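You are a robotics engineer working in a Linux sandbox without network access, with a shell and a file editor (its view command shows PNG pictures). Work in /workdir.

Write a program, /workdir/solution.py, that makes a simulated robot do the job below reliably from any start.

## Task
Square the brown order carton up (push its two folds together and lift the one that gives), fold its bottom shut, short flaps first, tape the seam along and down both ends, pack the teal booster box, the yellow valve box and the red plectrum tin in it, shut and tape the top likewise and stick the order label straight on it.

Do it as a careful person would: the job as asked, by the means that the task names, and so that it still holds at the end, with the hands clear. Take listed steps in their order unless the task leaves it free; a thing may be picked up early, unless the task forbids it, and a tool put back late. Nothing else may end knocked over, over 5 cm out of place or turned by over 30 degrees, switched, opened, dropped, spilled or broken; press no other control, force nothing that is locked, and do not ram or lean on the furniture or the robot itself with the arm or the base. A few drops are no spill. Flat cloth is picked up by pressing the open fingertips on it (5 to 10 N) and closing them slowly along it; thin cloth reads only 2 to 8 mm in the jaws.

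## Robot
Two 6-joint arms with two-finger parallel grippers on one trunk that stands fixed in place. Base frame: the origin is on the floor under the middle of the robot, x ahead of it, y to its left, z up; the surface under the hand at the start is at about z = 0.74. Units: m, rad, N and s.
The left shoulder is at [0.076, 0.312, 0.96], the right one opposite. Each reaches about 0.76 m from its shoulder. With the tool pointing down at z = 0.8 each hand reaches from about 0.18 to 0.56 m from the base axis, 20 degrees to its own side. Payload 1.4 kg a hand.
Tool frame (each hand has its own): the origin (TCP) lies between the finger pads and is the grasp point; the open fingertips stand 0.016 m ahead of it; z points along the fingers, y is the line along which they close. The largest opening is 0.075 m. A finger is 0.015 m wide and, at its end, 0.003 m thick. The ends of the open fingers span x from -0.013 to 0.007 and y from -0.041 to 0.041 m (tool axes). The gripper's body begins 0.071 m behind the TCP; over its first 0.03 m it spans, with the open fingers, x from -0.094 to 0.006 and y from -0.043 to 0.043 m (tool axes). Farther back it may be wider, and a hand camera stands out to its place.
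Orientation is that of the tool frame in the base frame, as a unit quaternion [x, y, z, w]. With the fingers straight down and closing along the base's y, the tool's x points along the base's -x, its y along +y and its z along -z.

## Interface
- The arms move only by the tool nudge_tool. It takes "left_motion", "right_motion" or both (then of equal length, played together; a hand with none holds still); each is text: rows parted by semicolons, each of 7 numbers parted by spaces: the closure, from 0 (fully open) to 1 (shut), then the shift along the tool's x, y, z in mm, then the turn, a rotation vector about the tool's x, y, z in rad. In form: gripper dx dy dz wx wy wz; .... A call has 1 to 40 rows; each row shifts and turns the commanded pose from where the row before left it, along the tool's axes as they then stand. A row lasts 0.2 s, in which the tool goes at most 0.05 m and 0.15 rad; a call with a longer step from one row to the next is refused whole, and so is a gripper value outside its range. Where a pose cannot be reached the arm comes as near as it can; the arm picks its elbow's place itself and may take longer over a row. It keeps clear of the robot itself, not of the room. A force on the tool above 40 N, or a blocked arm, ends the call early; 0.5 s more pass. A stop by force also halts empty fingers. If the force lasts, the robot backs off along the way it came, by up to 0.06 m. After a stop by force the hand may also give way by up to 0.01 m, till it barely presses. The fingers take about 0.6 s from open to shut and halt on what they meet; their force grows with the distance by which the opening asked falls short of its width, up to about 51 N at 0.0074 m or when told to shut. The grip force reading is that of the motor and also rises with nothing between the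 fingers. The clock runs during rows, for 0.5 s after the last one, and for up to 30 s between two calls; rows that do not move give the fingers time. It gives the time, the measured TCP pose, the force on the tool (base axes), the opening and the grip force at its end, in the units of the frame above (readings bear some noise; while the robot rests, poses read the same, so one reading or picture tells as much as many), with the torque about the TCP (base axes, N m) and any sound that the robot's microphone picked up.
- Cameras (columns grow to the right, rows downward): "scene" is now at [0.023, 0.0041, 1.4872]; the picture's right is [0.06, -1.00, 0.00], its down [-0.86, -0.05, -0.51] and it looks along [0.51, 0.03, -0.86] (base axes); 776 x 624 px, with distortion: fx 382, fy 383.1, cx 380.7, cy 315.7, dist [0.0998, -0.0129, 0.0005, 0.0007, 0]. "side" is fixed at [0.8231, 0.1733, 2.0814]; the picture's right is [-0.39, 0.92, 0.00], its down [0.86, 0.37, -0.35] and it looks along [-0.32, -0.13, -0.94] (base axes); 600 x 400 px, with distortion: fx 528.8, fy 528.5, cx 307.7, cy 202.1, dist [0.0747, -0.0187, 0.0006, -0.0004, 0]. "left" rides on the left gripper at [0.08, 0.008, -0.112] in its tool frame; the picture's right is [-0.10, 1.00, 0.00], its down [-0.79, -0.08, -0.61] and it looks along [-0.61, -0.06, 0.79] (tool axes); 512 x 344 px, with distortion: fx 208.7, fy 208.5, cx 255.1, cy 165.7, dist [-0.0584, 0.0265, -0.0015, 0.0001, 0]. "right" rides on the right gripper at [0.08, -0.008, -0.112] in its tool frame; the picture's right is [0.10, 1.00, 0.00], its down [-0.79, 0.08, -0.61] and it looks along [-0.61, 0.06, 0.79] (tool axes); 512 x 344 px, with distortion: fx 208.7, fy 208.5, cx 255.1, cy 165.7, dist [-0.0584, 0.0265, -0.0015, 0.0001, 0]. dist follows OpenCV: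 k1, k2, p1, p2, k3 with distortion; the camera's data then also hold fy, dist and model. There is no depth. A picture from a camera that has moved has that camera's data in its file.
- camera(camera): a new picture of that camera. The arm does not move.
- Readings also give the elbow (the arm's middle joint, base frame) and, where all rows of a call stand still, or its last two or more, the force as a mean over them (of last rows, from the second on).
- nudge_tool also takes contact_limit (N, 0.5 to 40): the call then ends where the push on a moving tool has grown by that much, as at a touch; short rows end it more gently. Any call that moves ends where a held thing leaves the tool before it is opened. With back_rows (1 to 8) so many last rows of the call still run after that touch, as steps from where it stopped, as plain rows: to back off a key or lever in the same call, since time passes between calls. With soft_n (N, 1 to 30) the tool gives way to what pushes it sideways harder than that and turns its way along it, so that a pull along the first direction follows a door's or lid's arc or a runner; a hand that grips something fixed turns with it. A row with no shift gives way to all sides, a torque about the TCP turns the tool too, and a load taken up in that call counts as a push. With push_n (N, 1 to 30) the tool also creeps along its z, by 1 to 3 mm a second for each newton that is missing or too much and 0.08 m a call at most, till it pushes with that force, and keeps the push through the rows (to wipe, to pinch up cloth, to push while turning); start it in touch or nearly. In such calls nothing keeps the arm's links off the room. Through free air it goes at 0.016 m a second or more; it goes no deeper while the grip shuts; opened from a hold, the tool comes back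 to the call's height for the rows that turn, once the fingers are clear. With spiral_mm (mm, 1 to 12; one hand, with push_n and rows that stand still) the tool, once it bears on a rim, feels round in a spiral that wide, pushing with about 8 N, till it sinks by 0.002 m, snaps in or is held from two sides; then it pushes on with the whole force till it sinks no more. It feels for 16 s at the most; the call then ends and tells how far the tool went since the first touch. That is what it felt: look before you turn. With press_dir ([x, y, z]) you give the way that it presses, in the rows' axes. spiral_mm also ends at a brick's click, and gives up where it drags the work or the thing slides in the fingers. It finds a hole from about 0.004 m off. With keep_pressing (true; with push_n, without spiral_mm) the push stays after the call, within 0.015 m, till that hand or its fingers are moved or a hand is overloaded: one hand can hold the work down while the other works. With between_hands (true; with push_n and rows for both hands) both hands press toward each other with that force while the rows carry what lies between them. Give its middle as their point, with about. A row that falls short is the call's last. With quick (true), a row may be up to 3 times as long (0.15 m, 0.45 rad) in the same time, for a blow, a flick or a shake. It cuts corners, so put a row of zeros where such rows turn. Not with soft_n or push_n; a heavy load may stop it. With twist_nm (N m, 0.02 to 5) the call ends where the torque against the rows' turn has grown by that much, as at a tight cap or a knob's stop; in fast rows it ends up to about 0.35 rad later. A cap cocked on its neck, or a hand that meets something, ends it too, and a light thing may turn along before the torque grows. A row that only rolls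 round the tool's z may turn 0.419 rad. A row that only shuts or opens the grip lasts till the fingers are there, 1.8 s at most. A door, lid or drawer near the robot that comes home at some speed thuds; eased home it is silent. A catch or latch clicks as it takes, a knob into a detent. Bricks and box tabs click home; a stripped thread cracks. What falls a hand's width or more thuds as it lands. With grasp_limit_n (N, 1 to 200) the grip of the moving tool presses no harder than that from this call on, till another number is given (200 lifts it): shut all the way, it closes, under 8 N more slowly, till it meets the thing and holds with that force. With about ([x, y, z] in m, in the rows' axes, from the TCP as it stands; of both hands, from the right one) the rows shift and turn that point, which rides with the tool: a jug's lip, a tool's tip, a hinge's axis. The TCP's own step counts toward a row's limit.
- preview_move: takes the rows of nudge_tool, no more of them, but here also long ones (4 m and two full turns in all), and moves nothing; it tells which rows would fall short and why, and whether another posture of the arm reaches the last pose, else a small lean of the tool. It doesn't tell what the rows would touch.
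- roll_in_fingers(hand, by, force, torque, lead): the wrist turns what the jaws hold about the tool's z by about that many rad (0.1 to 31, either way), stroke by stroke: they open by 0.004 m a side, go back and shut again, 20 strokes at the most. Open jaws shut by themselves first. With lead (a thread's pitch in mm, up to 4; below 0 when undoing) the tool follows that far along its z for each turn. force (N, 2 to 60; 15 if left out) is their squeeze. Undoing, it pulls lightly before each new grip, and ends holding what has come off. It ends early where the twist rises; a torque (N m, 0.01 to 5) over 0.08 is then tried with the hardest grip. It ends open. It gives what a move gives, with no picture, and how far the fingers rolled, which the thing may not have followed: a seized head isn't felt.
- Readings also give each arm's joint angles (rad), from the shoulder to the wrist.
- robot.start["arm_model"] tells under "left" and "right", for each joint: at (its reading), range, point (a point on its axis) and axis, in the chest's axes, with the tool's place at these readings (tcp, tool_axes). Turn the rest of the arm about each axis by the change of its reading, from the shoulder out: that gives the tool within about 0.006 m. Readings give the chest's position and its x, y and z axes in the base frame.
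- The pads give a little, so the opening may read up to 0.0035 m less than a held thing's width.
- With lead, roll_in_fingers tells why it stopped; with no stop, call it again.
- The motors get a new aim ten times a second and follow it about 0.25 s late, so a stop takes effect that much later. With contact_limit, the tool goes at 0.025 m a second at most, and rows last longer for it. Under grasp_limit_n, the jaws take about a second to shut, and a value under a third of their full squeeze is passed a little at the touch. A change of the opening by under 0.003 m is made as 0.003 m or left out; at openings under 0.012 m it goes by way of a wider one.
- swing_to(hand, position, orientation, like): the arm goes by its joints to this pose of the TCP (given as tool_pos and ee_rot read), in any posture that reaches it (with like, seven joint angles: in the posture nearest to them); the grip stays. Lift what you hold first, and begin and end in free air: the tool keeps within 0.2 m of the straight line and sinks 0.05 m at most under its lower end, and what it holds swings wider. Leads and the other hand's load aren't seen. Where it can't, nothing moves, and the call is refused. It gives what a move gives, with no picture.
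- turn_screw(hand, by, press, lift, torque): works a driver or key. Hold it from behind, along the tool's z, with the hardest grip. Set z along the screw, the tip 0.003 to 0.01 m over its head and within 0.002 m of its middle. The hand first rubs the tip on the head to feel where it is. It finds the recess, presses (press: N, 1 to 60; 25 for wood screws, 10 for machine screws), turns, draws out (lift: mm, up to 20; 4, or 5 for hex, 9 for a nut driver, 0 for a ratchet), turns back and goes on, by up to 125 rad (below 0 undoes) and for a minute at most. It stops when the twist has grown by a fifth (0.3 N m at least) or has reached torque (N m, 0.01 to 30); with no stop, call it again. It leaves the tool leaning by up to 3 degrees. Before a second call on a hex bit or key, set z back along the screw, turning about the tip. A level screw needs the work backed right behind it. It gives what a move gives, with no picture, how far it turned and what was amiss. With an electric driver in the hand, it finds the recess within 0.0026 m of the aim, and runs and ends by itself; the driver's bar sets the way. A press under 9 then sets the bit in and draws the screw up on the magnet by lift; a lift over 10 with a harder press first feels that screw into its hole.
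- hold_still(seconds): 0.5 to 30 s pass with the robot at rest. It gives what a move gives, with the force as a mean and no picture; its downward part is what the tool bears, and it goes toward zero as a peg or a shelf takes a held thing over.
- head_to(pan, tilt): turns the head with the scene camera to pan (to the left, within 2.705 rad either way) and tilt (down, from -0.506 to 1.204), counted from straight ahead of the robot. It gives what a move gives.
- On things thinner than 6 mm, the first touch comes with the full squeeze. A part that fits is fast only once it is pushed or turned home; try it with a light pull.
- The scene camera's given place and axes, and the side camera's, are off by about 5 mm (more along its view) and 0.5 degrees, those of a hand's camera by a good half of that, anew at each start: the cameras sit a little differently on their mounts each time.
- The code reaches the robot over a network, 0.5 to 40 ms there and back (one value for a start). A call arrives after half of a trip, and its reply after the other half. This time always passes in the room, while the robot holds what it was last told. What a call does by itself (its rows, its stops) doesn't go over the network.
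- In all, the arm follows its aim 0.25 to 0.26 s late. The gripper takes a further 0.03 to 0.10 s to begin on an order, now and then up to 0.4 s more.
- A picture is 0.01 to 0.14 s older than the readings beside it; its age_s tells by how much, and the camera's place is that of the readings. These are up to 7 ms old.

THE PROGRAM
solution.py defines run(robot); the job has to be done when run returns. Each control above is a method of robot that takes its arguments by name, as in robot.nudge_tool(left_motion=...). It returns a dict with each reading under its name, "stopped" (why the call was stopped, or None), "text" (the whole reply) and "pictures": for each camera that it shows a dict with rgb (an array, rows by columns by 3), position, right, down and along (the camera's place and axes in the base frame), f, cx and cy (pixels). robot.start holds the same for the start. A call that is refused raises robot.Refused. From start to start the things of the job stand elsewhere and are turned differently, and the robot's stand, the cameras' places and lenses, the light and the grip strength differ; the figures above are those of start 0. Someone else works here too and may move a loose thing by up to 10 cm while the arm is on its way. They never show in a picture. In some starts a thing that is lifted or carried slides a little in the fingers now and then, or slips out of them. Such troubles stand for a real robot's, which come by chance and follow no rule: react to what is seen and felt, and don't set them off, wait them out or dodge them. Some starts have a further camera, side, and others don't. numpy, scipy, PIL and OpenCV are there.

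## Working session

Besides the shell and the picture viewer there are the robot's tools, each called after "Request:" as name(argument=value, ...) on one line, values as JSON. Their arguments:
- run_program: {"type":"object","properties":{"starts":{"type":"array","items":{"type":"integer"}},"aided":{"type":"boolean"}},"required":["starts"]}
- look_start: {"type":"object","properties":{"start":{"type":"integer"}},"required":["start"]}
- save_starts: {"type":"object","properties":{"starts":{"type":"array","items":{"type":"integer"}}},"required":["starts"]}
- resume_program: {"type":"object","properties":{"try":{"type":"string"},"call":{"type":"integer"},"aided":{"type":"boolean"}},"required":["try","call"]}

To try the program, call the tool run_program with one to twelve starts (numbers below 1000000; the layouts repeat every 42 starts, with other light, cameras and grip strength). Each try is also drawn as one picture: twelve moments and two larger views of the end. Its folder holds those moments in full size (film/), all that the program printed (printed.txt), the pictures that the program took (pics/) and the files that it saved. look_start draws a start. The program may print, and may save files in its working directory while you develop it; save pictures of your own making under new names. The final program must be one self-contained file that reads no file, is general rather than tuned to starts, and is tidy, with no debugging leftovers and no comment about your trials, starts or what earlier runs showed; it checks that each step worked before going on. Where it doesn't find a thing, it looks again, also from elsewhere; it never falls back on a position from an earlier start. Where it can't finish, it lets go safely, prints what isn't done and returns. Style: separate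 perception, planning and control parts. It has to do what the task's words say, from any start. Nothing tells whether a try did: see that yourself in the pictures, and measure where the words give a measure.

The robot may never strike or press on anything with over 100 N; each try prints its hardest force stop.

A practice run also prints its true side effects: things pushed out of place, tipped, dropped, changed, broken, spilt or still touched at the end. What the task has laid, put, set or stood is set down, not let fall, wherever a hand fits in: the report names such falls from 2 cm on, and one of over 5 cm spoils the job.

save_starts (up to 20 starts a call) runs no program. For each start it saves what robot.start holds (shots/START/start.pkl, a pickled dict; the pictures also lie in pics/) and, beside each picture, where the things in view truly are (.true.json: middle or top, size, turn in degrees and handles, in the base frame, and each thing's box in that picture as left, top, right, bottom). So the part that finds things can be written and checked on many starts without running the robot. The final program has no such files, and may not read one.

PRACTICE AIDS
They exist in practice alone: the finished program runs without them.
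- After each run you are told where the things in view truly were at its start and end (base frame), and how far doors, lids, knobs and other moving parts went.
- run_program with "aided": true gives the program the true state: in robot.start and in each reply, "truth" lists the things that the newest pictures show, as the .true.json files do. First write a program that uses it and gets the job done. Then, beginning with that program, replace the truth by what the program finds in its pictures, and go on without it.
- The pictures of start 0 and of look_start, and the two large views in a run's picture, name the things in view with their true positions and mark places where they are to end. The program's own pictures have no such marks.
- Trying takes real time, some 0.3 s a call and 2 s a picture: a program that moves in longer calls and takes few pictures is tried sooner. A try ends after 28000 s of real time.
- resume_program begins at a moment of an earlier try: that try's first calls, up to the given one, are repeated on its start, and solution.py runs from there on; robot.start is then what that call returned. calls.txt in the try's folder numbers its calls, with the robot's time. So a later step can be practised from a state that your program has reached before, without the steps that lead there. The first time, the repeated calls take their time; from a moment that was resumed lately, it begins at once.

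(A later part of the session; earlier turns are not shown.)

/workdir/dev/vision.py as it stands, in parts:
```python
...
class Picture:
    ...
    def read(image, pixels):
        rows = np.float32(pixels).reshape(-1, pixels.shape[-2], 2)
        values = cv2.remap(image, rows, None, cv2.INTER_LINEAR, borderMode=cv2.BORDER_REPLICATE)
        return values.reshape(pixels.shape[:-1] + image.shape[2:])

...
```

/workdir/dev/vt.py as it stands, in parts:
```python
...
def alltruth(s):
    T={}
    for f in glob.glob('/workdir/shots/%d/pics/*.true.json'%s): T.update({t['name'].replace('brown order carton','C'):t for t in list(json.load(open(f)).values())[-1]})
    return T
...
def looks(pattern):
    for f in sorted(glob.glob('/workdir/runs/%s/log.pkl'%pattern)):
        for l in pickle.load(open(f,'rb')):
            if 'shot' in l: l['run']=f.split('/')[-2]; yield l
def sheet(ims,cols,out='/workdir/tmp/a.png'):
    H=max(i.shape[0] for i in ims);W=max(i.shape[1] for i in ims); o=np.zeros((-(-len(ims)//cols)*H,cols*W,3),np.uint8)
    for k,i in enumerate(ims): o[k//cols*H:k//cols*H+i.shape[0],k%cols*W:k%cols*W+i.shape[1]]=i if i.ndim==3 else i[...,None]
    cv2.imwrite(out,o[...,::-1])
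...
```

```bash
cd /workdir; sed -n 260,500p dev/steps.py
```

```text
        for angle, force in plan.PUSHES:
            arms.both([plan.goals(angle, force, shift=shift)], step=0.008, rest=1)
            shift = arms.miss(plan.other) @ plan.inward[hand]
            fpeek(angle, plan)
        arms.wait(9)
        arms.both([plan.goals(65, off=0.005, shift=shift), plan.goals(35, off=0.03)], step=0.015)
        arms.move(**clear)
        self.withdraw()

    # ---------------------------------------------------------------- the tape gun
    def take_gun(self, grip):
        arms = self.arms
        self.gun = self.eyes.gun(self.gun)
        arms.opening['right'] = 0.06
        arms.swing(right=shifted(self.gun @ grip, 0.09 * Z))
        seen = self.eyes.gun_at_hand(self.gun)
        check(near(seen, self.gun, 0.03, 15), 'the tape gun was moved')
        arms.move(right=[shifted(seen @ grip, 0.04 * Z), seen @ grip], step=0.02, rest=1)
        arms.jaws(right=0, rest=2)
        say('width', arms.width('right'))
        check(0.018 < arms.width('right') < 0.028, 'the hand missed the tape gun')
        self.gun_grip, arms.load['right'] = grip, (GUN_WEIGHT, at(inv(grip), GUN_BALANCE))

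    def lay_gun(self, target):
        arms, tool = self.arms, target @ self.gun_grip
        arms.move(right=shifted(tool, 0.025 * Z), step=0.02, spin=0.08)
        arms.move(right=tool, step=0.008)
        self.gun, self.gun_grip, arms.load['right'] = target, None, NO_LOAD
        arms.move(right=tool, rest=1)
        arms.jaws(right=0.06)
        arms.shift(right=0.1 * Z)
        self.withdraw('right')
        self.gun = self.eyes.gun(target)

    def move_gun(self, target):
        self.take_gun(CARRY)
        self.arms.move(right=shifted(self.arms.goal['right'].T, 0.025 * Z), step=0.015)
        self.lay_gun(target)

    def park_gun(self):
        self.arms.swing(right=shifted(self.parking @ self.gun_grip, self.level * Z), step=0.025)
        self.lay_gun(self.parking)

    def put_gun_back(self):
        self.move_gun(self.gun_home)
        check(near(self.gun, self.gun_home, 0.03, 15), 'the tape gun is not back in its place')

    def roll(self, lane, *stages):
        """Moves the roller on, steers it back towards the seam, and tells its s and z."""
        self.arms.move(right=[lane.gun(*stage) for stage in stages], step=0.008, spin=0.05, rest=1)
        s, z, aside = lane.roller(self.arms.pose('right'))
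        lane.drift = np.clip(lane.drift + 0.5 * aside, -0.015, 0.015)
        gpeek('%.3f %.3f' % stages[-1][:2], lane)
        return s, z

    def tape_far_end(self, lane):
        """Up the wall and over the rim. The roller must not leave the card for long, so it feels its way over."""
        self.roll(lane, (-lane.WALL - 0.025, 0.0, 3), (-lane.WALL - 0.025, -TAIL, 3))
        s, _ = self.roll(lane, (-lane.WALL, -TAIL, 2, 2), (-lane.WALL, -TAIL, 2, 6))
        lane.ahead = s + lane.WALL - 6 * lane.FLEX
        say('ahead', lane.ahead)
        self.roll(lane, (-lane.WALL, -0.035, 2, 6, 1))
        self.roll(lane, (-lane.WALL, -0.014, 2, 5, 1))
        for z in np.arange(-0.006, 0.025, 0.004):
            s, _ = self.roll(lane, (-lane.WALL, z, 2, 1.6))
            if s > -lane.WALL + 0.01:
                break
        self.roll(lane, (max(s, -END + 0.01), lane.TOP, 4, 0, -5))
        self.roll(lane, (-0.035, lane.TOP, 8, 0, -6))

    def tape_near_end(self, lane):
        """Over the rim, leaning so that the blade stays clear, and down the wall."""
        self.roll(lane, (0.01, lane.TOP, 24, 0, -6))
        self.roll(lane, (0.05, lane.TOP, 40, 0, -6))
        _, level = self.roll(lane, (0.085, lane.TOP, 53, 0, -6))
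        for s in np.arange(END - 0.01, END + 0.03, 0.005):
            _, z = self.roll(lane, (s, lane.TOP, 55, 0, -3.5))
            if z < level - 0.009:
                break
        self.roll(lane, (lane.WALL, min(z, -0.004), 56, -4.5))
        self.roll(lane, (lane.WALL, -0.04, 56, -4.5, -1))
        self.roll(lane, (lane.WALL, -TAIL - 0.02, 56, -4.5, -1))

    def cut_tape(self, lane):
        """Raising the gun brings its blade against the tape."""
        self.arms.sounds.clear()
        for lean in (46, 38, 30, 22):
            self.roll(lane, (lane.WALL, -TAIL - 0.02, lean, -4))
            if 'snap' in self.arms.sounds:
                break
        self.arms.move(right=lane.gun(lane.WALL + 0.025, -TAIL, 32), step=0.012)

    def tape(self):
        arms = self.arms
        if not near(self.gun, self.parking, 0.04, 10):
            self.move_gun(self.parking)
        self.look_at_carton()
        self.take_gun(TAPING)
        lane = Lane(self.carton, self.level)
        arms.move(right=shifted(arms.goal['right'].T, (self.level + 0.03) * Z), step=0.02)
        arms.opening['left'] = 0.065
        self.approach_carton(left=lane.over_both_flaps(0.08), right=lane.gun(-0.16, 0.03, 20, aside=0.12), step=0.025)
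        arms.move(left=[lane.over_both_flaps(0.035, 4), lane.over_both_flaps(0.015, 10), lane.over_both_flaps(0, 16)], step=0.008)
        arms.move(right=lane.gun(-0.15, 0.04, 3), step=0.015, rest=2)
        lane.grip = inv(self.eyes.held_gun(arms.pose('right') @ inv(TAPING))) @ arms.pose('right')
        arms.sounds.clear()
        self.tape_far_end(lane)
        taken = 'rip' in arms.sounds
        arms.move(left=[lane.over_both_flaps(0, 8), lane.over_both_flaps(0.015), lane.over_both_flaps(0.025, aside=-0.03)], step=0.01)
        arms.opening['left'] = 0
        arms.move(left=[lane.over_both_flaps(0.03, aside=-0.11), lane.beside_the_tape(0.03)])
        arms.move(left=[lane.beside_the_tape(0.005), lane.beside_the_tape(0, 18)], step=0.01)
        self.tape_near_end(lane)
        whole = taken and 'snap' not in arms.sounds
        self.cut_tape(lane)
        arms.move(left=[lane.beside_the_tape(0), lane.beside_the_tape(0.04), lane.beside_the_tape(0.07).shifted(-0.08 * lane.across)], step=0.02)
        self.withdraw('left')
        arms.move(right=[lane.gun(lane.WALL + 0.025, 0.05, 25), lane.gun(-0.03, 0.06, 25, aside=0.13)], step=0.02)
        self.park_gun()
        self.look_at_carton()
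        check(whole, 'the tape tore')
        check(self.eyes.seam_is_taped(self.carton, self.level), 'the tape does not cover the seam')

    # ---------------------------------------------------------------- turning over and packing
    def turn_over(self):
        arms = self.arms
        if not self.eyes.carton_is_upright(self.carton):
            self.look_at_carton()
            plan = Flip(self.carton)
            arms.opening.update(left=0, right=0)
            self.approach_carton(**plan.clear(plan.RISE[0][0]))
            arms.both([plan.walls(off=0.04)], step=0.02)
            self.feel_walls(plan)
            for s, z in plan.RISE:
                arms.both([plan.clasp(s, z, 4.5)], step=0.008, rest=1)
                peek('rise')
            arms.wait(1.5)
            for s, z in plan.SINK:
                arms.both([plan.clasp(s, z, 4.5)], step=0.008, rest=1)
                peek('sink')
            arms.both([plan.clasp(*plan.SINK[-1], off=0.03)], step=0.012)
            arms.both([plan.clear(plan.SINK[-1][0])])
            self.withdraw()
            check(self.eyes.carton_is_upright(self.carton), 'the carton did not swing round')
        self.level = UPRIGHT
        self.look_at_carton()

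    def reach_for(self, name):
        """Brings the left hand over the item and plans its grip by the hand's own camera."""
        arms, item = self.arms, self.eyes.item(name)
        plan = Packing(name, item, self.carton)
        arms.opening['left'] = min(JAWS, item.size[1] + 0.028)
        arms.swing(left=plan.raised(plan.pick[2, 3] + 0.1))
        arms.move(left=shifted(plan.pick, 0.06 * Z), step=0.02, rest=1)
        seen = self.eyes.item_at_hand(name, item)
        check(near(seen.pose, item.pose, 0.03, 15), 'the %s was moved' % name)
        return Packing(name, seen, self.carton, plan.manner)

    def pack(self, name):
        arms = self.arms
        self.look_at_carton()
        self.turn_carton(plan_packing_spot(self.crowded_room(), self.carton), within=0.02)
        plan = self.reach_for(name)
        way = plan.way_in()
        arms.move(left=[shifted(plan.pick, 0.035 * Z), plan.pick], step=0.012, rest=1)
        arms.jaws(left=0, rest=2)
        width = arms.width('left')
        say(name, 'width', width, 'tilt', plan.tilt, plan.manner[1:], arms.miss('left'))
        check(abs(width - plan.size[1]) < 0.007, 'the hand missed the ' + name)
        arms.load['left'] = (1.0, plan.held[:3, 3])
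        try:
            arms.move(left=shifted(plan.pick, 0.06 * Z), step=0.015)
            arms.move(left=plan.raised(way[0][2, 3]))
            self.approach_carton(left=way[0])
            arms.move(left=way[1:3], step=0.02)
            arms.move(left=way[3:], step=0.01, rest=1)
            peek('down')
        except Failed:
            if arms.width('left') > width - 0.01:
                self.take_back(plan, way[0][2, 3])
            raise
        finally:
            arms.load['left'] = NO_LOAD
        arms.jaws(left=width + 0.012, rest=2)
        arms.move(left=way[-2::-1], step=0.02)
        ipeek()
        self.withdraw('left')

    def take_back(self, plan, height):
        """Sets the held item down where it came from."""
        T = self.arms.pose('left')
        self.arms.move(left=shifted(T, (height - T[2, 3]) * Z), step=0.02)
        self.arms.swing(left=plan.raised(height))
        self.arms.move(left=[shifted(plan.pick, 0.05 * Z), plan.pick], step=0.015)

    # ---------------------------------------------------------------- the label
    def stick_label(self):
        arms, label = self.arms, self.eyes.label()
        self.look_at_carton()
        plan = plan_labelling(self.crowded_room(), label, self.carton)
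        say('plan', plan.C[:2, 3], yaw_of(plan.C), plan.roll, plan.swivel, plan.cost())
        for _ in range(2):
            if not near(self.carton, plan.C, 0.012, 4):
                top = UPRIGHT + BOARD / 2
                self.drag(plan.C, {'left': np.array([-0.07, 0.05, top]), 'right': np.array([0.05, -0.05, top])}, 2.5, 7)
                self.look_at_carton(plan.C)
        plan.C, way = self.carton, plan.way_to_pinch()
        arms.opening.update(left=0, right=0.04)
        arms.swing(right=way[0])
        arms.move(right=way[1], step=0.012, rest=1)
        plan.label = self.eyes.label_at_hand(label)
        check(near(plan.label, label, 0.03, 15), 'the label was moved')
        arms.strive(right=plan.pinch(), within=0.002, rounds=2)
        arms.jaws(right=0, rest=2)
        peek('pinch')
        say('width', arms.width('right'))
        arms.move(right=[plan.pinch(*stage) for stage in plan.PEEL], step=0.006)
        arms.relax()
        arms.swing(right=plan.lay(42, 0.04), step=0.02)
        ipeek('right')
        ipeek('scene')
        arms.move(right=[plan.lay(slope) for slope in (42, 30, 18, 8, 4)], step=0.006, rest=1)
        arms.swing(left=plan.press(0.01, up=0.05))
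        arms.move(left=[plan.press(0.01, up=0.01), plan.press(0.01, 6)], step=0.01, rest=1)
        arms.jaws(right=0.012, rest=2)
        arms.move(right=plan.lay(4, 0.012, 0.04), step=0.005)
        arms.move(right=plan.lay(4, 0.08, 0.06))
        self.withdraw('right')
        arms.move(left=[plan.press(along, 5) for along in (0.05, -0.055)], step=0.012, rest=1)
        arms.move(left=[plan.press(-0.055), plan.press(-0.055, up=0.07)])
        self.withdraw()
        ipeek('scene')
```

```bash
cd /workdir; cat dev/eyes_true.py dev/hooks.py dev/mk3.py dev/vt.py dev/ed.py
```

```text
class Eyes:
    def __init__(self, robot, arms):
        self.robot, self.arms, self.seen, self.last = robot, arms, {}, None

    def _look(self, what, cam='scene', expected=None):
        self.reply = self.robot.camera(camera=cam)
        self.T = truth(self.reply); self.seen.update(self.T)
        LOG.append(dict(t=self.arms.state['t'], tag=TAG[0], what=what, cam=cam, expected=expected, truth=self.T, known=dict(self.known), shot=self.reply['pictures'][cam], state={k:v for k,v in self.arms.state.items() if k not in('pictures','text','truth')}))
        c = self.T.get('C', {})
        if what in ('tube', 'carton', 'blank'):
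            line = (c.get('centre'), c.get('yaw'), c.get('tilt'), flapstr(self.T))
            if self.last != line: print('   look', self.arms.state['t'], *line)
            self.last = line
        return self.T

    def calibrate(self): pass

    def room(self):
        self._look('room'); picture = Picture(self.reply['pictures']['scene'])
        edge = find_table_edge(picture)
        return Room(edge, find_clutter(picture, edge))

    def blank(self):
        c = self._look('blank')['C']; return flat_pose(*c['centre'][:2], c['yaw'])

    def tube(self, expected):
        T = self._look('tube', expected=expected); c = T['C']
        if c['tilt'] > 10: raise Failed('not lying')
        return flat_pose(*c['centre'][:2], c['yaw']), T['C left wall']['now'] if 'C left wall' in T else 180 - T['C back wall']['now']

    def carton(self, expected, level):
        T = self._look('carton', expected=(expected, level)); c = T['C']; yaw = yaw_of(expected) + wrap(c['yaw'] - yaw_of(expected), 180)
        middle = np.array(c['centre']) + .0768 * heading(yaw + 90)
        if 'C back wall' in T: middle = (np.array(c['centre']) + T['C back wall']['centre']) / 2
        end = 'bottom' if level == BOTTOM_UP else 'top'
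        if any('C %s %s flap' % (w, end) not in T for w in ('back', 'front', 'left', 'right')):
            for cam in ('left', 'right', 'side'):
                try: truth(self.robot.camera(camera=cam))
                except Exception: pass
        a = lambda w: self.known.get('C %s %s flap' % (w, end), 0)
        ok = abs(c['tilt'] - 90) < 8 and abs(c['centre'][2] - TABLE - level + .0515) < .012
        if not ok: raise Failed('carton not standing')
        return flat_pose(*middle[:2], yaw), dict(ends=dict(left=a('left'), right=a('right')), flanks=dict(left=a('back'), right=a('front')))

    known = {}

    def carton_has_moved(self):
        c = self._look('moved').get('C')
        return bool(c and self.last and np.linalg.norm(np.subtract(c['centre'], self.last[0])) > .012)

    def carton_stands(self, expected): return self._look('stands')['C']['tilt'] > 80

    def carton_is_upright(self, expected):
        c = self._look('upright')['C']; return c['tilt'] > 80 and c['centre'][2] < .80

    def seam_is_taped(self, C, level): return True

    def gun(self, expected=None):
        g = self._look('gun', expected=expected).get('red tape gun') or self.seen['red tape gun']
        return flat_pose(*g['handles'][0][:2], g['yaw'], GUN_LEVEL)

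    def gun_at_hand(self, expected):
        g = self._look('gun', 'right', expected).get('red tape gun') or self.seen['red tape gun']
        return flat_pose(*g['handles'][0][:2], g['yaw'], GUN_LEVEL)

    def held_gun(self, expected):
        self._look('held gun', 'right', expected); self._look('held gun', 'left', expected)
        G = true_gun(self._look('held gun', expected=expected)['red tape gun'], expected); say('gun error', ((at(G, ROLLER) - at(expected, ROLLER)) * 1000).round(), apart(G, expected)[1])
        return G

    def label(self, cam='scene', expected=None):
        l = self._look('label', cam, expected).get('order label') or self.seen['order label']
        return flat_pose(*l['centre'][:2], l['yaw'] + 90, LABEL_LEVEL)

    def label_at_hand(self, expected): return self.label('right', expected)

    def item(self, name, cam='scene', expected=None):
        t = self._look(name, cam, expected).get(name) or self.seen[name]
        yaw = t['yaw'] if expected is None else yaw_of(expected) + wrap(t['yaw'] - yaw_of(expected), 180)
        return Item(flat_pose(*t['centre'][:2], yaw, t['centre'][2]), ITEMS[name])

    def item_at_hand(self, name, item): return self.item(name, 'left', item.pose)

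import pickle, time, traceback
np.set_printoptions(precision=3, suppress=True, linewidth=200)
LOG=[]; TAG=['']; JOB=[None]
def _logged(f):
    def g(s,*a,**k):
        if f.__name__=='_play':
            for h,p in a[0].items():
                m=min(p,key=lambda g:solve(h,g.T)[1]); q,v=solve(h,m.T)
                if v<0: print('  ! reach',h,round(v,3),q,'t',s.state['t'])
        try: return f(s,*a,**k)
        finally:
            extra=s.state['stopped'] or s.state['text'].split('t: ')[0]
            if extra: print('  !',s.state['t'],extra[:200])
            LOG.append(dict(t=s.state['t'],step=TAG[0],goal={h:(g.T,g.wrench) for h,g in s.goal.items()},aim=dict(s.aim),state={k:v for k,v in s.state.items() if k not in('pictures','truth')}))
    return g
Arms._play=_logged(Arms._play); Arms.wait=_logged(Arms.wait)
_sw=Arms._swing_by_robot
def _sw2(s,h,T): print('  ! swing_to',h,s.state['t'],apart(s.pose(h),T)); _sw(s,h,T)
Arms._swing_by_robot=_sw2
def truth(rep):
    T={t['name'].replace('brown order carton','C'):t for t in rep.get('truth',[])}
    if hasattr(Eyes,'known'): Eyes.known.update({k:v['now'] for k,v in T.items() if 'now' in v})
    return T
def say(*a): print('  ',*[round(float(v),4) if isinstance(v,float) else v for v in a])
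def flapstr(T): return ' '.join('%s%s=%.0f'%(k.split()[1][0],k.split()[2][0],v['now']) for k,v in sorted(T.items()) if k.startswith('C ') and 'now' in v and abs(v['now'])>2.5 and k not in('C back wall','C right wall'))
def peek(tag,cam='scene'):
    A=JOB[0].arms; T={}
    if any(p in TAG[0] for p in PEEK): T=truth(A.robot.camera(camera=cam))
    c=T.get('C',{})
    print('  ',tag,A.state['t'],*([c.get('centre'),c.get('yaw'),c.get('tilt'),flapstr(T)] if T else []),'miss',*[(A.miss(h)*1000).round().astype(int) for h in HANDS],'F',*[A.force(h).round().astype(int) for h in HANDS]); return T
def true_gun(g,G):
    h=np.array(g['handles'][0][:3]); d=np.array(g['centre'])-h
    z=G[:3,2]-unit(d)*(G[:3,2]@unit(d)); R=axes(z,x=d)@turn(Z,-np.degrees(np.arctan2(.017,.094)))
    return pose(h,R)
class Previewing:
    def __init__(s,r): s.r=r
    def __getattr__(s,k): return getattr(s.r,k)
    def preview_move(s,**k):
        r=s.r.preview_move(**k); t=r['text']
        if 'short' in t: print('  PV',JOB[0].arms.state['t'],re.sub(r'row (\d+)(, \d+)*',r'row \1',t)[:130].replace('\n',' | '))
        return r
def gpeek(tag,lane):
    A=JOB[0].arms; F=np.array([lane.travel,lane.across,Z]); G=A.pose('right')@inv(lane.grip); T={}
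    if any(p in TAG[0] for p in PEEK): T=truth(A.robot.camera(camera='scene'))
    g=T.get('red tape gun'); c=T.get('C',{}); lam=lambda G:round(np.degrees(np.arctan2(-G[:3,0]@lane.travel,-G[2,0]))); more=[]
    if g:
        Gt=true_gun(g,G); more=['true',(F@(at(Gt,ROLLER)-lane.top)*1000).round().astype(int),lam(Gt)]
    if c: more+=[(F@(np.array(c['centre'])-lane.top)*1000).round().astype(int)[:2],c['yaw']]
    print('  ',tag,A.state['t'],(F@(at(G,ROLLER)-lane.top-lane.ahead*lane.travel)*1000).round().astype(int),lam(G),'F',(F@A.force('right',at(inv(lane.grip),ROLLER))).round(1),'L',(F@A.force('left')).round().astype(int),*more,*re.findall('heard: (.*)',A.state['text']))
def fpeek(tag,plan):
    A=JOB[0].arms; T={}; I=inv(shifted(plan.C,plan.level*Z))
    if any(p in TAG[0] for p in PEEK):
        T=truth(A.robot.camera(camera='scene'))
    c=T.get('C',{})
    print('  ',tag,A.state['t'],*([(at(I,c['centre'])*1000).round(),c.get('yaw'),c.get('tilt'),flapstr(T)] if T else []),*[x for h in HANDS for x in (h[0].upper(),(at(I,A.tip(h))*1000).round().astype(int),(I[:3,:3]@A.miss(h)*1000).round().astype(int),(I[:3,:3]@A.force(h)).round().astype(int))])
def ipeek(cam='left'):
    J=JOB[0]; T=truth(J.robot.camera(camera=cam))
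    for k,t in T.items():
        if k.endswith(('box','tin','order label')):
            p=at(inv(J.carton),t['centre'])
            if abs(p[1])<.12: print('     ',k,(p*1000).round(),round(wrap(t['yaw']-yaw_of(J.carton),180)),t['tilt'],t['foot_top_z'])
def freeze(o):
    if isinstance(o,Goal): return ('#Goal',o.T,o.wrench)
    if isinstance(o,dict): return {k:freeze(v) for k,v in o.items()}
    if isinstance(o,Room): return ('#Room',o.edge,o.clutter.astype(np.float16))
    return o
def thaw(o):
    if isinstance(o,dict): return {k:thaw(v) for k,v in o.items()}
    if isinstance(o,tuple) and len(o) and isinstance(o[0],str) and o[0]=='#Goal': return Goal(o[1],o[2][:3],ZERO,o[2][3:])
    if isinstance(o,tuple) and len(o) and isinstance(o[0],str) and o[0]=='#Room': return Room(o[1],o[2].astype(float))
    return o
SKIP=('robot','state','arms','eyes','reply','T','picture')
def snapshot(job): return pickle.dumps([freeze({k:v for k,v in o.__dict__.items() if k not in SKIP}) for o in (job,job.arms,job.eyes)])
def run(robot):
    job=Job(Previewing(robot)); JOB[0]=job; first=0
    if RESUME:
        first=RESUME[0]
        for o,d in zip((job,job.arms,job.eyes),pickle.loads(RESUME[1])): o.__dict__.update(thaw(d))
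    t0=time.time()
    try:
        for i,(name,step) in list(enumerate(job.steps()))[first:LAST+1]:
            if 'experiment' in globals() and i==LAST: TAG[0]='exp'; experiment(job); return
            TAG[0]='%d:%s'%(i,name); print(TAG[0],job.arms.state['t'],'real %.0f'%(time.time()-t0))
            LOG.append(dict(t=job.arms.state['t'],index=i,snap=snapshot(job)))
            job.attempt(step)
        LOG.append(dict(t=job.arms.state['t'],index=i+1,snap=snapshot(job)))
        print('END',job.arms.state['t'],'real %.0f'%(time.time()-t0))
    except Failed as e: print('FAILED',TAG[0],e)
    except Exception: print(traceback.format_exc()[-900:])
    finally: pickle.dump(LOG,open('log.pkl','wb'))
"""mk3.py [true] [last=N] [peek=a,b] [from=RUN[_startS]:INDEX] : dev build of solution.py"""
import sys,pickle,glob
o=dict(a.split('=') if '=' in a else (a,1) for a in sys.argv[1:]); extra='RESUME=None\n'
if 'from' in o:
    run,i=o['from'].split(':'); d=glob.glob('/workdir/runs/%s'%run) or glob.glob('/workdir/runs/%s*'%run); assert len(d)==1,d; d=d[0]
    l=[l for l in pickle.load(open(d+'/log.pkl','rb')) if l.get('index')==int(i)][0]
    calls=[c.split() for c in open(d+'/calls.txt') if c[0].isdigit()]
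    c=min([c for c in calls if c[3]!='camera'],key=lambda c:abs(float(c[1])-l['t']))
    extra='RESUME=(%d,%r)\n'%(int(i),l['snap']); print('resume',d.split('/')[-1],'call',c[0],c[1],l['t'])
extra+='PREVIEW=%s\n'%('pv' in o)
extra+='LAST=%s; PEEK=%r\n'%(o.get('last',99),[p for p in o.get('peek','').split(',') if p])
parts=['core','things','vision']+(['eyes_true'] if 'true' in o else ['eyes'])+['plan','moves','steps','hooks']
if 'exp' in o: parts.append(o['exp'])
open('/workdir/solution.py','w').write(''.join(open('/workdir/dev/%s.py'%f).read() for f in parts)+extra)
import sys,json,glob,pickle,time
exec(''.join(open('/workdir/dev/'+f+'.py').read() for f in ('core','things','vision')))
np.set_printoptions(precision=3,suppress=True,linewidth=200)
def alltruth(s):
    T={}
    for f in glob.glob('/workdir/shots/%d/pics/*.true.json'%s): T.update({t['name'].replace('brown order carton','C'):t for t in list(json.load(open(f)).values())[-1]})
    return T
def shot(s,cam='scene'): return pickle.load(open('/workdir/shots/%d/start.pkl'%s,'rb'))['pictures'][cam]
def looks(pattern):
    for f in sorted(glob.glob('/workdir/runs/%s/log.pkl'%pattern)):
        for l in pickle.load(open(f,'rb')):
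            if 'shot' in l: l['run']=f.split('/')[-2]; yield l
def sheet(ims,cols,out='/workdir/tmp/a.png'):
    H=max(i.shape[0] for i in ims);W=max(i.shape[1] for i in ims); o=np.zeros((-(-len(ims)//cols)*H,cols*W,3),np.uint8)
    for k,i in enumerate(ims): o[k//cols*H:k//cols*H+i.shape[0],k%cols*W:k%cols*W+i.shape[1]]=i if i.ndim==3 else i[...,None]
    cv2.imwrite(out,o[...,::-1])
def draw(P,shapes,box=None,scale=2.0,text='',size=(200,200)):
    px=[P.project(along_lines(s,*P.spots(s))) for s in shapes]
    if box is None:
        c=(px[0].min(0)+px[0].max(0))/2; c=np.clip(c,np.array(size)/2,np.array(P.rgb.shape[1::-1])-np.array(size)/2); box=(int(c[0]-size[0]/2),int(c[1]-size[1]/2),int(c[0]-size[0]/2)+size[0],int(c[1]-size[1]/2)+size[1])
    im=cv2.resize(P.rgb[box[1]:box[3],box[0]:box[2]].astype(np.uint8),None,fx=scale,fy=scale,interpolation=cv2.INTER_CUBIC)
    for p,col in zip(px,((0,255,0),(255,0,255),(0,200,255))):
        for u,v in (p-box[:2]+.5)*scale-.5: cv2.circle(im,(int(round(u)),int(round(v))),1,col,-1) if scale>2.5 else im.__setitem__((slice(max(0,int(round(v))),max(0,int(round(v))+2)),slice(max(0,int(round(u))),max(0,int(round(u))+2))),col)
    cv2.putText(im,text,(4,14),0,.45,(255,255,0),1); return im
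def sub(f,a,b,n=1):
    f='/workdir/dev/'+f+'.py'; s=open(f).read(); assert s.count(a)>=1,(f,a); open(f,'w').write(s.replace(a,b) if n==0 else s.replace(a,b,n))
def between(f,a,b,new):
    f='/workdir/dev/'+f+'.py'; s=open(f).read(); i=s.index(a); j=s.index(b,i) if b else len(s); open(f,'w').write(s[:i]+new+s[j:])
def add(f,new): open('/workdir/dev/'+f+'.py','a').write(new)
```

View /workdir/start0/pics/000_scene.png

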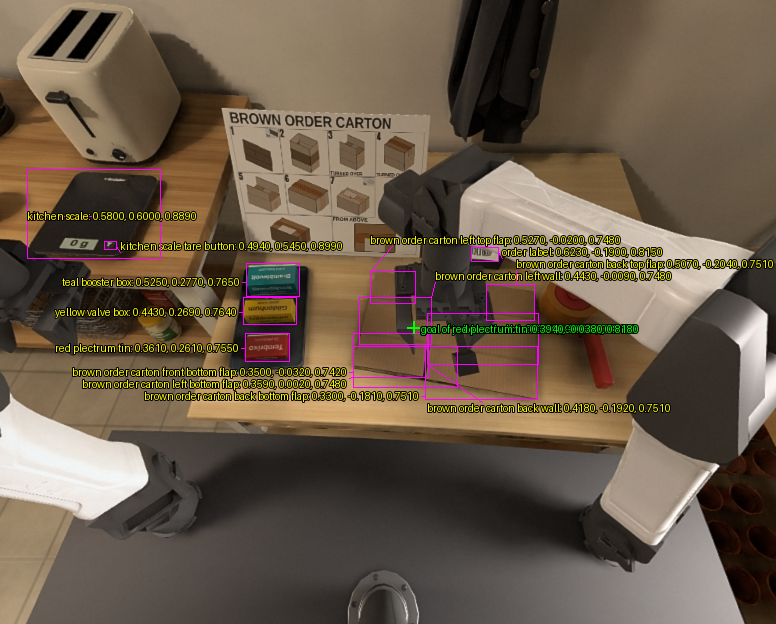

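```bash
cd /workdir; python3 - <<'E'
exec(open('/workdir/dev/vt.py').read())
T=alltruth(33)
for k,v in T.items():
    if not k.startswith('C '): print(k,v)
import collections
c=collections.Counter((l['run'],l['what'],l['cam']) for l in looks('0*'))
print(c)
E
cat tmp/v6.py tmp/v7.py
```

```text
C {'name': 'brown order carton', 'centre': [0.425, -0.006, 0.742], 'size': [0.22, 0.101, 0.004], 'yaw': -67.0, 'tilt': 0, 'foot_top_z': [0.74, 0.743], 'box': [152, 104, 238, 147]}
teal booster box {'name': 'teal booster box', 'centre': [0.346, 0.263, 0.765], 'size': [0.105, 0.055, 0.042], 'yaw': -91.0, 'tilt': 0, 'foot_top_z': [0.744, 0.786], 'box': [278, 81, 346, 125]}
yellow valve box {'name': 'yellow valve box', 'centre': [0.429, 0.262, 0.764], 'size': [0.1, 0.04, 0.04], 'yaw': -91.0, 'tilt': 0, 'foot_top_z': [0.744, 0.784], 'box': [282, 128, 338, 159]}
red plectrum tin {'name': 'red plectrum tin', 'centre': [0.511, 0.261, 0.755], 'size': [0.085, 0.052, 0.022], 'yaw': -91.0, 'tilt': 0, 'foot_top_z': [0.744, 0.766], 'box': [287, 161, 309, 185]}
order label {'name': 'order label', 'centre': [0.712, -0.219, 0.815], 'size': [0.076, 0.114, 0.0], 'yaw': -103.0, 'tilt': 0, 'foot_top_z': [0.814, 0.816]}
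cress seedling {'name': 'cress seedling', 'centre': [0.25, -0.72, 0.913], 'size': [0.07, 0.067, 0.106], 'yaw': 80.0, 'tilt': 0, 'foot_top_z': [0.86, 0.966]}
order tray {'name': 'order tray', 'centre': [0.428, 0.262, 0.746], 'size': [0.15, 0.26, 0.012], 'yaw': -91.0, 'tilt': 0, 'foot_top_z': [0.74, 0.752], 'box': [265, 67, 354, 189]}
red tape gun {'name': 'red tape gun', 'centre': [0.496, -0.372, 0.769], 'size': [0.307, 0.125, 0.058], 'yaw': 0.0, 'tilt': 0, 'foot_top_z': [0.74, 0.798], 'handles': [[0.403, -0.388, 0.769]], 'box': [-18, 138, 93, 242]}
exec(open('/workdir/dev/vt.py').read())
E=[]
for s in range(44):
    P=Picture(shot(s)); c=alltruth(s)['C']
    vis=len(P.spots(Shape(PLATE.lines[3]))[0])
    try: M=find_mount(P); P=Picture(shot(s),M); n,sup=find_tube(P,[2],(-135,-44,8))
    except Exception as e: print(s,e); continue
    e=[*(n[:2]-c['centre'][:2])*1000,n[2]-c['yaw'],vis,sup.mean(),P.support(PLATE).mean()]; E.append(e); print(s,np.array(e))
E=np.array(E); g=(E[:,3]>100)&(abs(E[:,:2]).max(1)<8); print(E[g].mean(0),E[g].std(0))
exec(open('/workdir/dev/vt.py').read())
ims=[]; M={}; last=None
for l in looks(sys.argv[1]):
    if l['shot']['rgb'].shape[0]<600: continue
    if l['run'] not in M: M[l['run']]=find_mount(Picture(l['shot'])); known={}
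    T=l['truth']; known.update(l.get('known',{})); known.update({k:v['now'] for k,v in T.items() if 'now' in v}); c=T.get('C')
    if not c or (l['run'],l['t'])==last or l.get('what','carton') not in('carton','tube','blank'): continue
    last=(l['run'],l['t']); P=Picture(l['shot'],M[l['run']]); t0=time.time()
    if c['tilt']<10:
        n,sup=find_tube(P,[2,45,90],(-135,-44,8)); sh=lying_tube(*n)
        print(l['run'],l['tag'][:12],l['t'],((n[:2]-c['centre'][:2])*1000).round(1),'%.1f'%(n[2]-c['yaw']),'a %.0f/%s'%(n[3],known.get('C left wall')),'sup %.2f'%sup.mean(),'%.1fs'%(time.time()-t0))
    elif c['tilt']>80:
        level=BOTTOM_UP if c['centre'][2]>.83 else UPRIGHT; end='bottom' if level==BOTTOM_UP else 'top'
        yaw=c['yaw']; fl=[known.get('C %s %s flap'%(w,end),0) for w in ('left','right','back','front')]
        flip=abs(wrap(yaw+45))>90
        if flip: yaw=wrap(yaw+180); fl=[fl[1],fl[0],fl[3],fl[2]]
        a=known.get('C left wall',90); mid=np.array(c['centre'])+(1 if level==BOTTOM_UP else -1)*(.075*heading(c['yaw']+(a if level==BOTTOM_UP else 180-a))+.0018*heading(c['yaw']+90))
        if level==UPRIGHT: mid=np.array(c['centre'])+.075*heading(c['yaw']-a)+.0018*heading(c['yaw']-90); fl=[fl[0],fl[1],fl[3],fl[2]]
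        guess=[95*(f>45) for f in fl[:2]]+[0 if f<25 else 53 if f<75 else 90 for f in fl[2:]]
        if len(sys.argv)>2: guess=eval(sys.argv[2])
        n,f,sup=find_carton(P,level,guess,(yaw-33,yaw+30,8)); sh=standing_carton(level,f,*n)
        print(l['run'],l['tag'][:12],l['t'],((n[:2]-mid[:2])*1000).round(1),'%.1f'%(n[2]-yaw),'a %.0f/%s'%(n[3],a),f,np.array(fl),'sup %.2f'%sup.mean(),'%.1fs'%(time.time()-t0))
    else: continue
    ims.append(draw(P,[sh],scale=1.9,text='%s %.0f'%(l['run'],l['t']),size=(200,200)))
pickle.dump(ims,open('/workdir/tmp/ims.pkl','wb')); sheet(ims[:16],4)Traceback (most recent call last):
  File "<stdin>", line 6, in <module>
    self.update(iterable, **kwds)
    ~~~~~~~~~~~^^^^^^^^^^^^^^^^^^
    _count_elements(self, iterable)
    ~~~~~~~~~~~~~~~^^^^^^^^^^^^^^^^
  File "<stdin>", line 6, in <genexpr>
KeyError: 'what'
```

```bash
cd /workdir; python3 - <<'E'
exec(open('/workdir/dev/vt.py').read())
import collections
c=collections.Counter((l['run'],l.get('what'),l.get('cam')) for l in looks('0*'))
for k,v in c.items(): print(k,v)
ims=[]
for l in looks('070*'):
    if l['what']=='room': ims.append(l['shot']['rgb'])
sheet(ims,2)
E
ls runs | tail -20; ls runs/069*/pics | wc -l
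```

```text
('063_start33', None, None) 12
('064_start33', None, None) 3
('065_start33', None, None) 4
('066_start21', None, None) 31
('066_start3', None, None) 5
('066_start33', None, None) 16
('067_start3', None, None) 8
('068_start3', None, None) 6
('069_start33', None, None) 1
('070_start21', 'gun', 'scene') 1
('070_start21', 'room', 'scene') 1
('070_start21', 'label', 'scene') 1
('070_start21', 'blank', 'scene') 1
('070_start21', 'tube', 'scene') 1
('070_start3', 'gun', 'scene') 1
('070_start3', 'room', 'scene') 1
('070_start3', 'label', 'scene') 1
('070_start3', 'blank', 'scene') 1
('070_start3', 'tube', 'scene') 1
('070_start33', 'gun', 'scene') 1
('070_start33', 'room', 'scene') 1
('070_start33', 'label', 'scene') 1
('070_start33', 'blank', 'scene') 1
('070_start33', 'tube', 'scene') 1
('070_start41', 'gun', 'scene') 1
056_start8
057_start8
058_start8
059_start8
060_start8
061_start8
062_start8
063_start33
064_start33
065_start33
066_start21
066_start3
066_start33
067_start3
068_start3
069_start33
070_start21
070_start3
070_start33
070_start41
46
```

View /workdir/tmp/a.png

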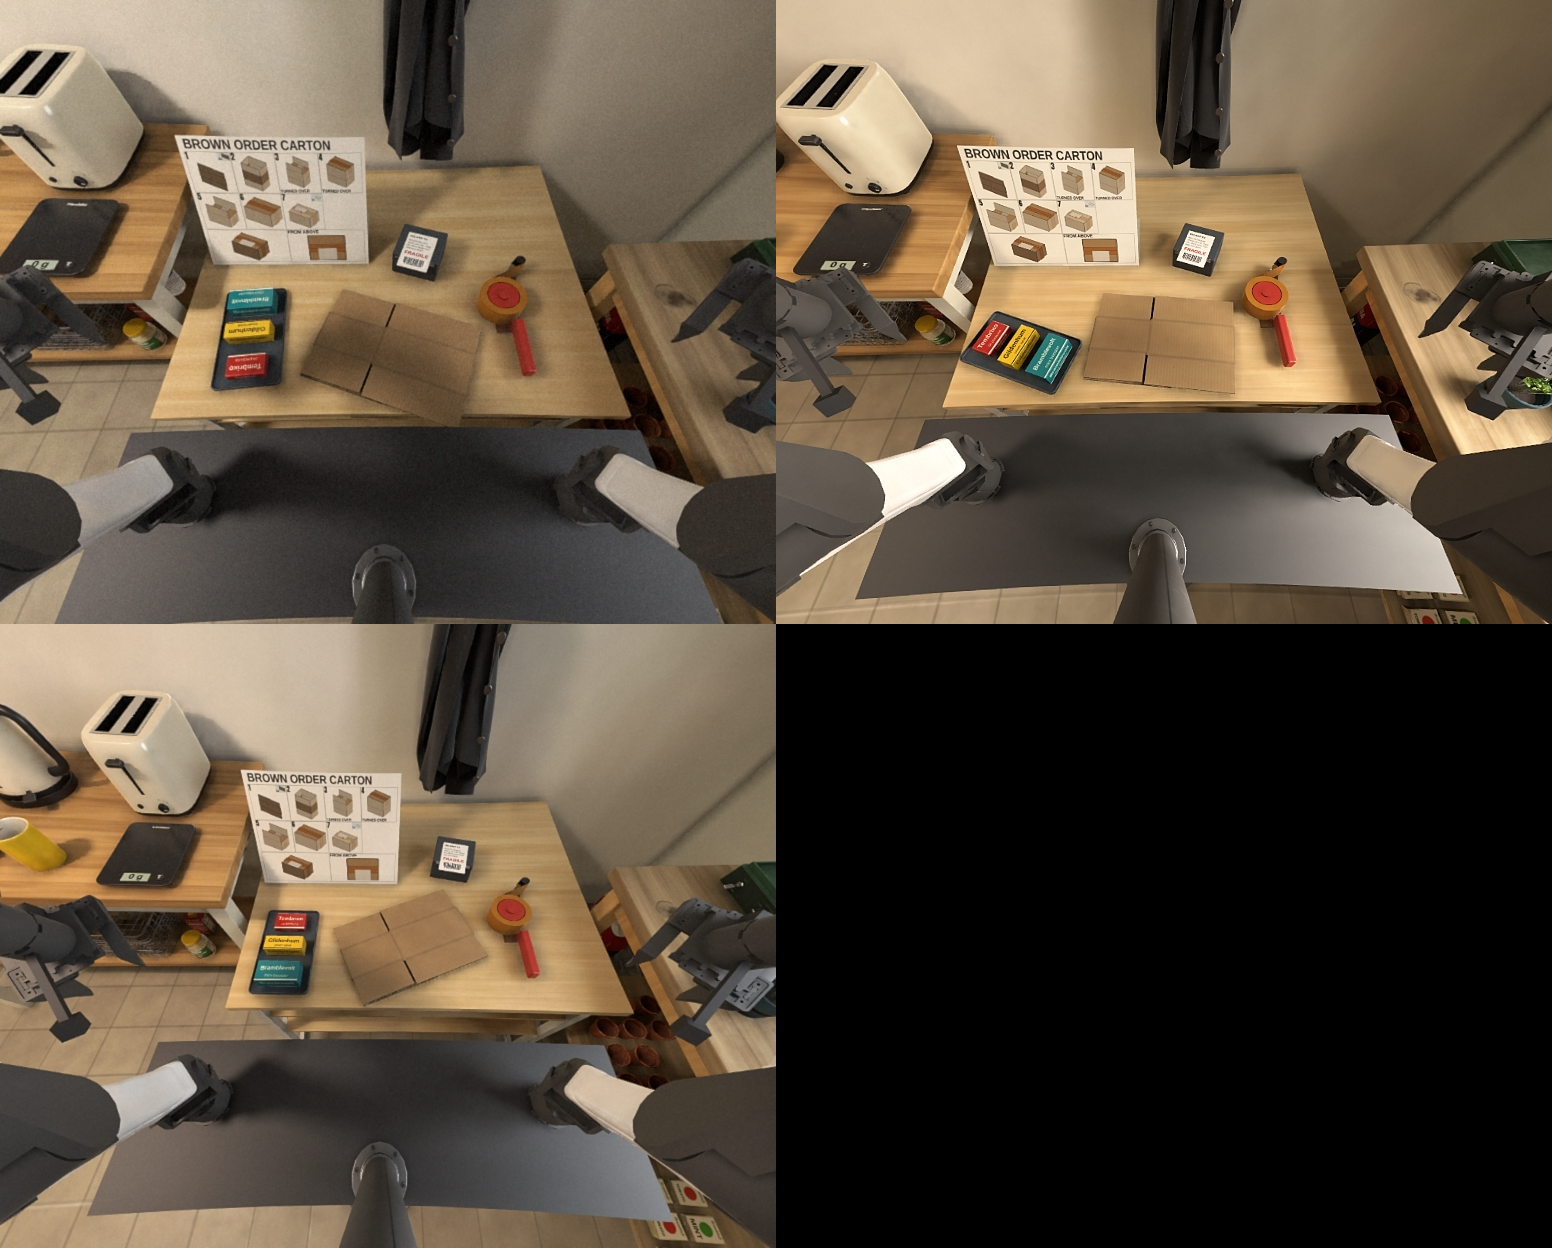

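```bash
cd /workdir; ls runs/069_start33/pics | head -60 | tr '\n' ' '; ls runs/066_start21/pics | grep -v scene | tr '\n' ' '; python3 - <<'E'
exec(open('/workdir/dev/vt.py').read())
for l in looks('06[69]*'):
    if l['shot']['rgb'].shape[0]<600: print(l['run'],l['t'],l['tag'],list(l.keys()), list(l['truth']))
E
for r in 040 041 042 050 061 062 059; do echo $r; ls runs/$r*/pics | grep -v scene | grep png| tr '\n' ' '; done
```

```text
154_scene.json 154_scene.png 170_scene.json 170_scene.png 173_scene.json 173_scene.png 176_scene.json 176_scene.png 179_scene.json 179_scene.png 182_scene.json 182_scene.png 185_scene.json 185_scene.png 188_scene.json 188_scene.png 191_scene.json 191_scene.png 194_scene.json 194_scene.png 197_scene.json 197_scene.png 200_scene.json 200_scene.png 201_left.json 201_left.png 210_scene.json 210_scene.png 213_scene.json 213_scene.png 216_scene.json 216_scene.png 219_scene.json 219_scene.png 222_scene.json 222_scene.png 225_scene.json 225_scene.png 228_scene.json 228_scene.png 231_scene.json 231_scene.png 234_scene.json 234_scene.png 237_scene.json 237_scene.png 000_left.json 000_left.png 000_right.json 000_right.png 000_side.json 000_side.png 228_left.json 228_left.png 243_left.json 243_left.png 258_left.json 258_left.png 040
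162_right.png 163_left.png 041
181_left.png 182_side.png 042
202_side.png 213_side.png 216_side.png 050
214_left.png 232_side.png 239_side.png 242_side.png 245_side.png 061
000_left.png 000_right.png 000_side.png 004_right.png 005_side.png 007_right.png 008_side.png 010_right.png 011_side.png 014_right.png 015_side.png 017_right.png 018_side.png 020_right.png 021_side.png 024_right.png 025_side.png 062
026_right.png 029_right.png 032_right.png 035_right.png 038_right.png 041_right.png 046_right.png 049_right.png 052_right.png 055_right.png 058_right.png 063_left.png 066_left.png 059
293_left.png 307_left.png 323_left.png 339_left.png 
```

```bash
cd /workdir; python3 - <<'E'
exec(open('/workdir/dev/vt.py').read())
from PIL import Image
def L(p): return np.array(Image.open(glob.glob('/workdir/runs/'+p)[0]).convert('RGB'))
ims=[L('040*/pics/162_right.png'),L('040*/pics/163_left.png'),L('069*/pics/201_left.png'),L('066_start21/pics/228_left.png'),L('061*/pics/004_right.png'),L('061*/pics/007_right.png'),L('061*/pics/024_right.png'),L('059*/pics/293_left.png'),L('059*/pics/339_left.png')]
sheet(ims,3)
a=L('069*/pics/170_scene.png'); print(a.shape)
cv2.imwrite('tmp/b.png',cv2.resize(a[100:450,250:700],None,fx=3,fy=3,interpolation=cv2.INTER_CUBIC)[...,::-1])
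E
cat runs/069*/pics/170_scene.json | head -40
```

```text
(624, 776, 3)
{"position": [0.0226, 0.0001, 1.487], "right": [0.0009, -1.0, 0.0], "down": [-0.8619, -0.0008, -0.507], "along": [0.507, 0.0005, -0.8619], "f": 302.0, "cx": 380.7, "cy": 315.7, "fy": 302.9, "dist": [0.0998, -0.0129, 0.0005, 0.0007, 0], "model": "radial", "age_s": 0.094}
```

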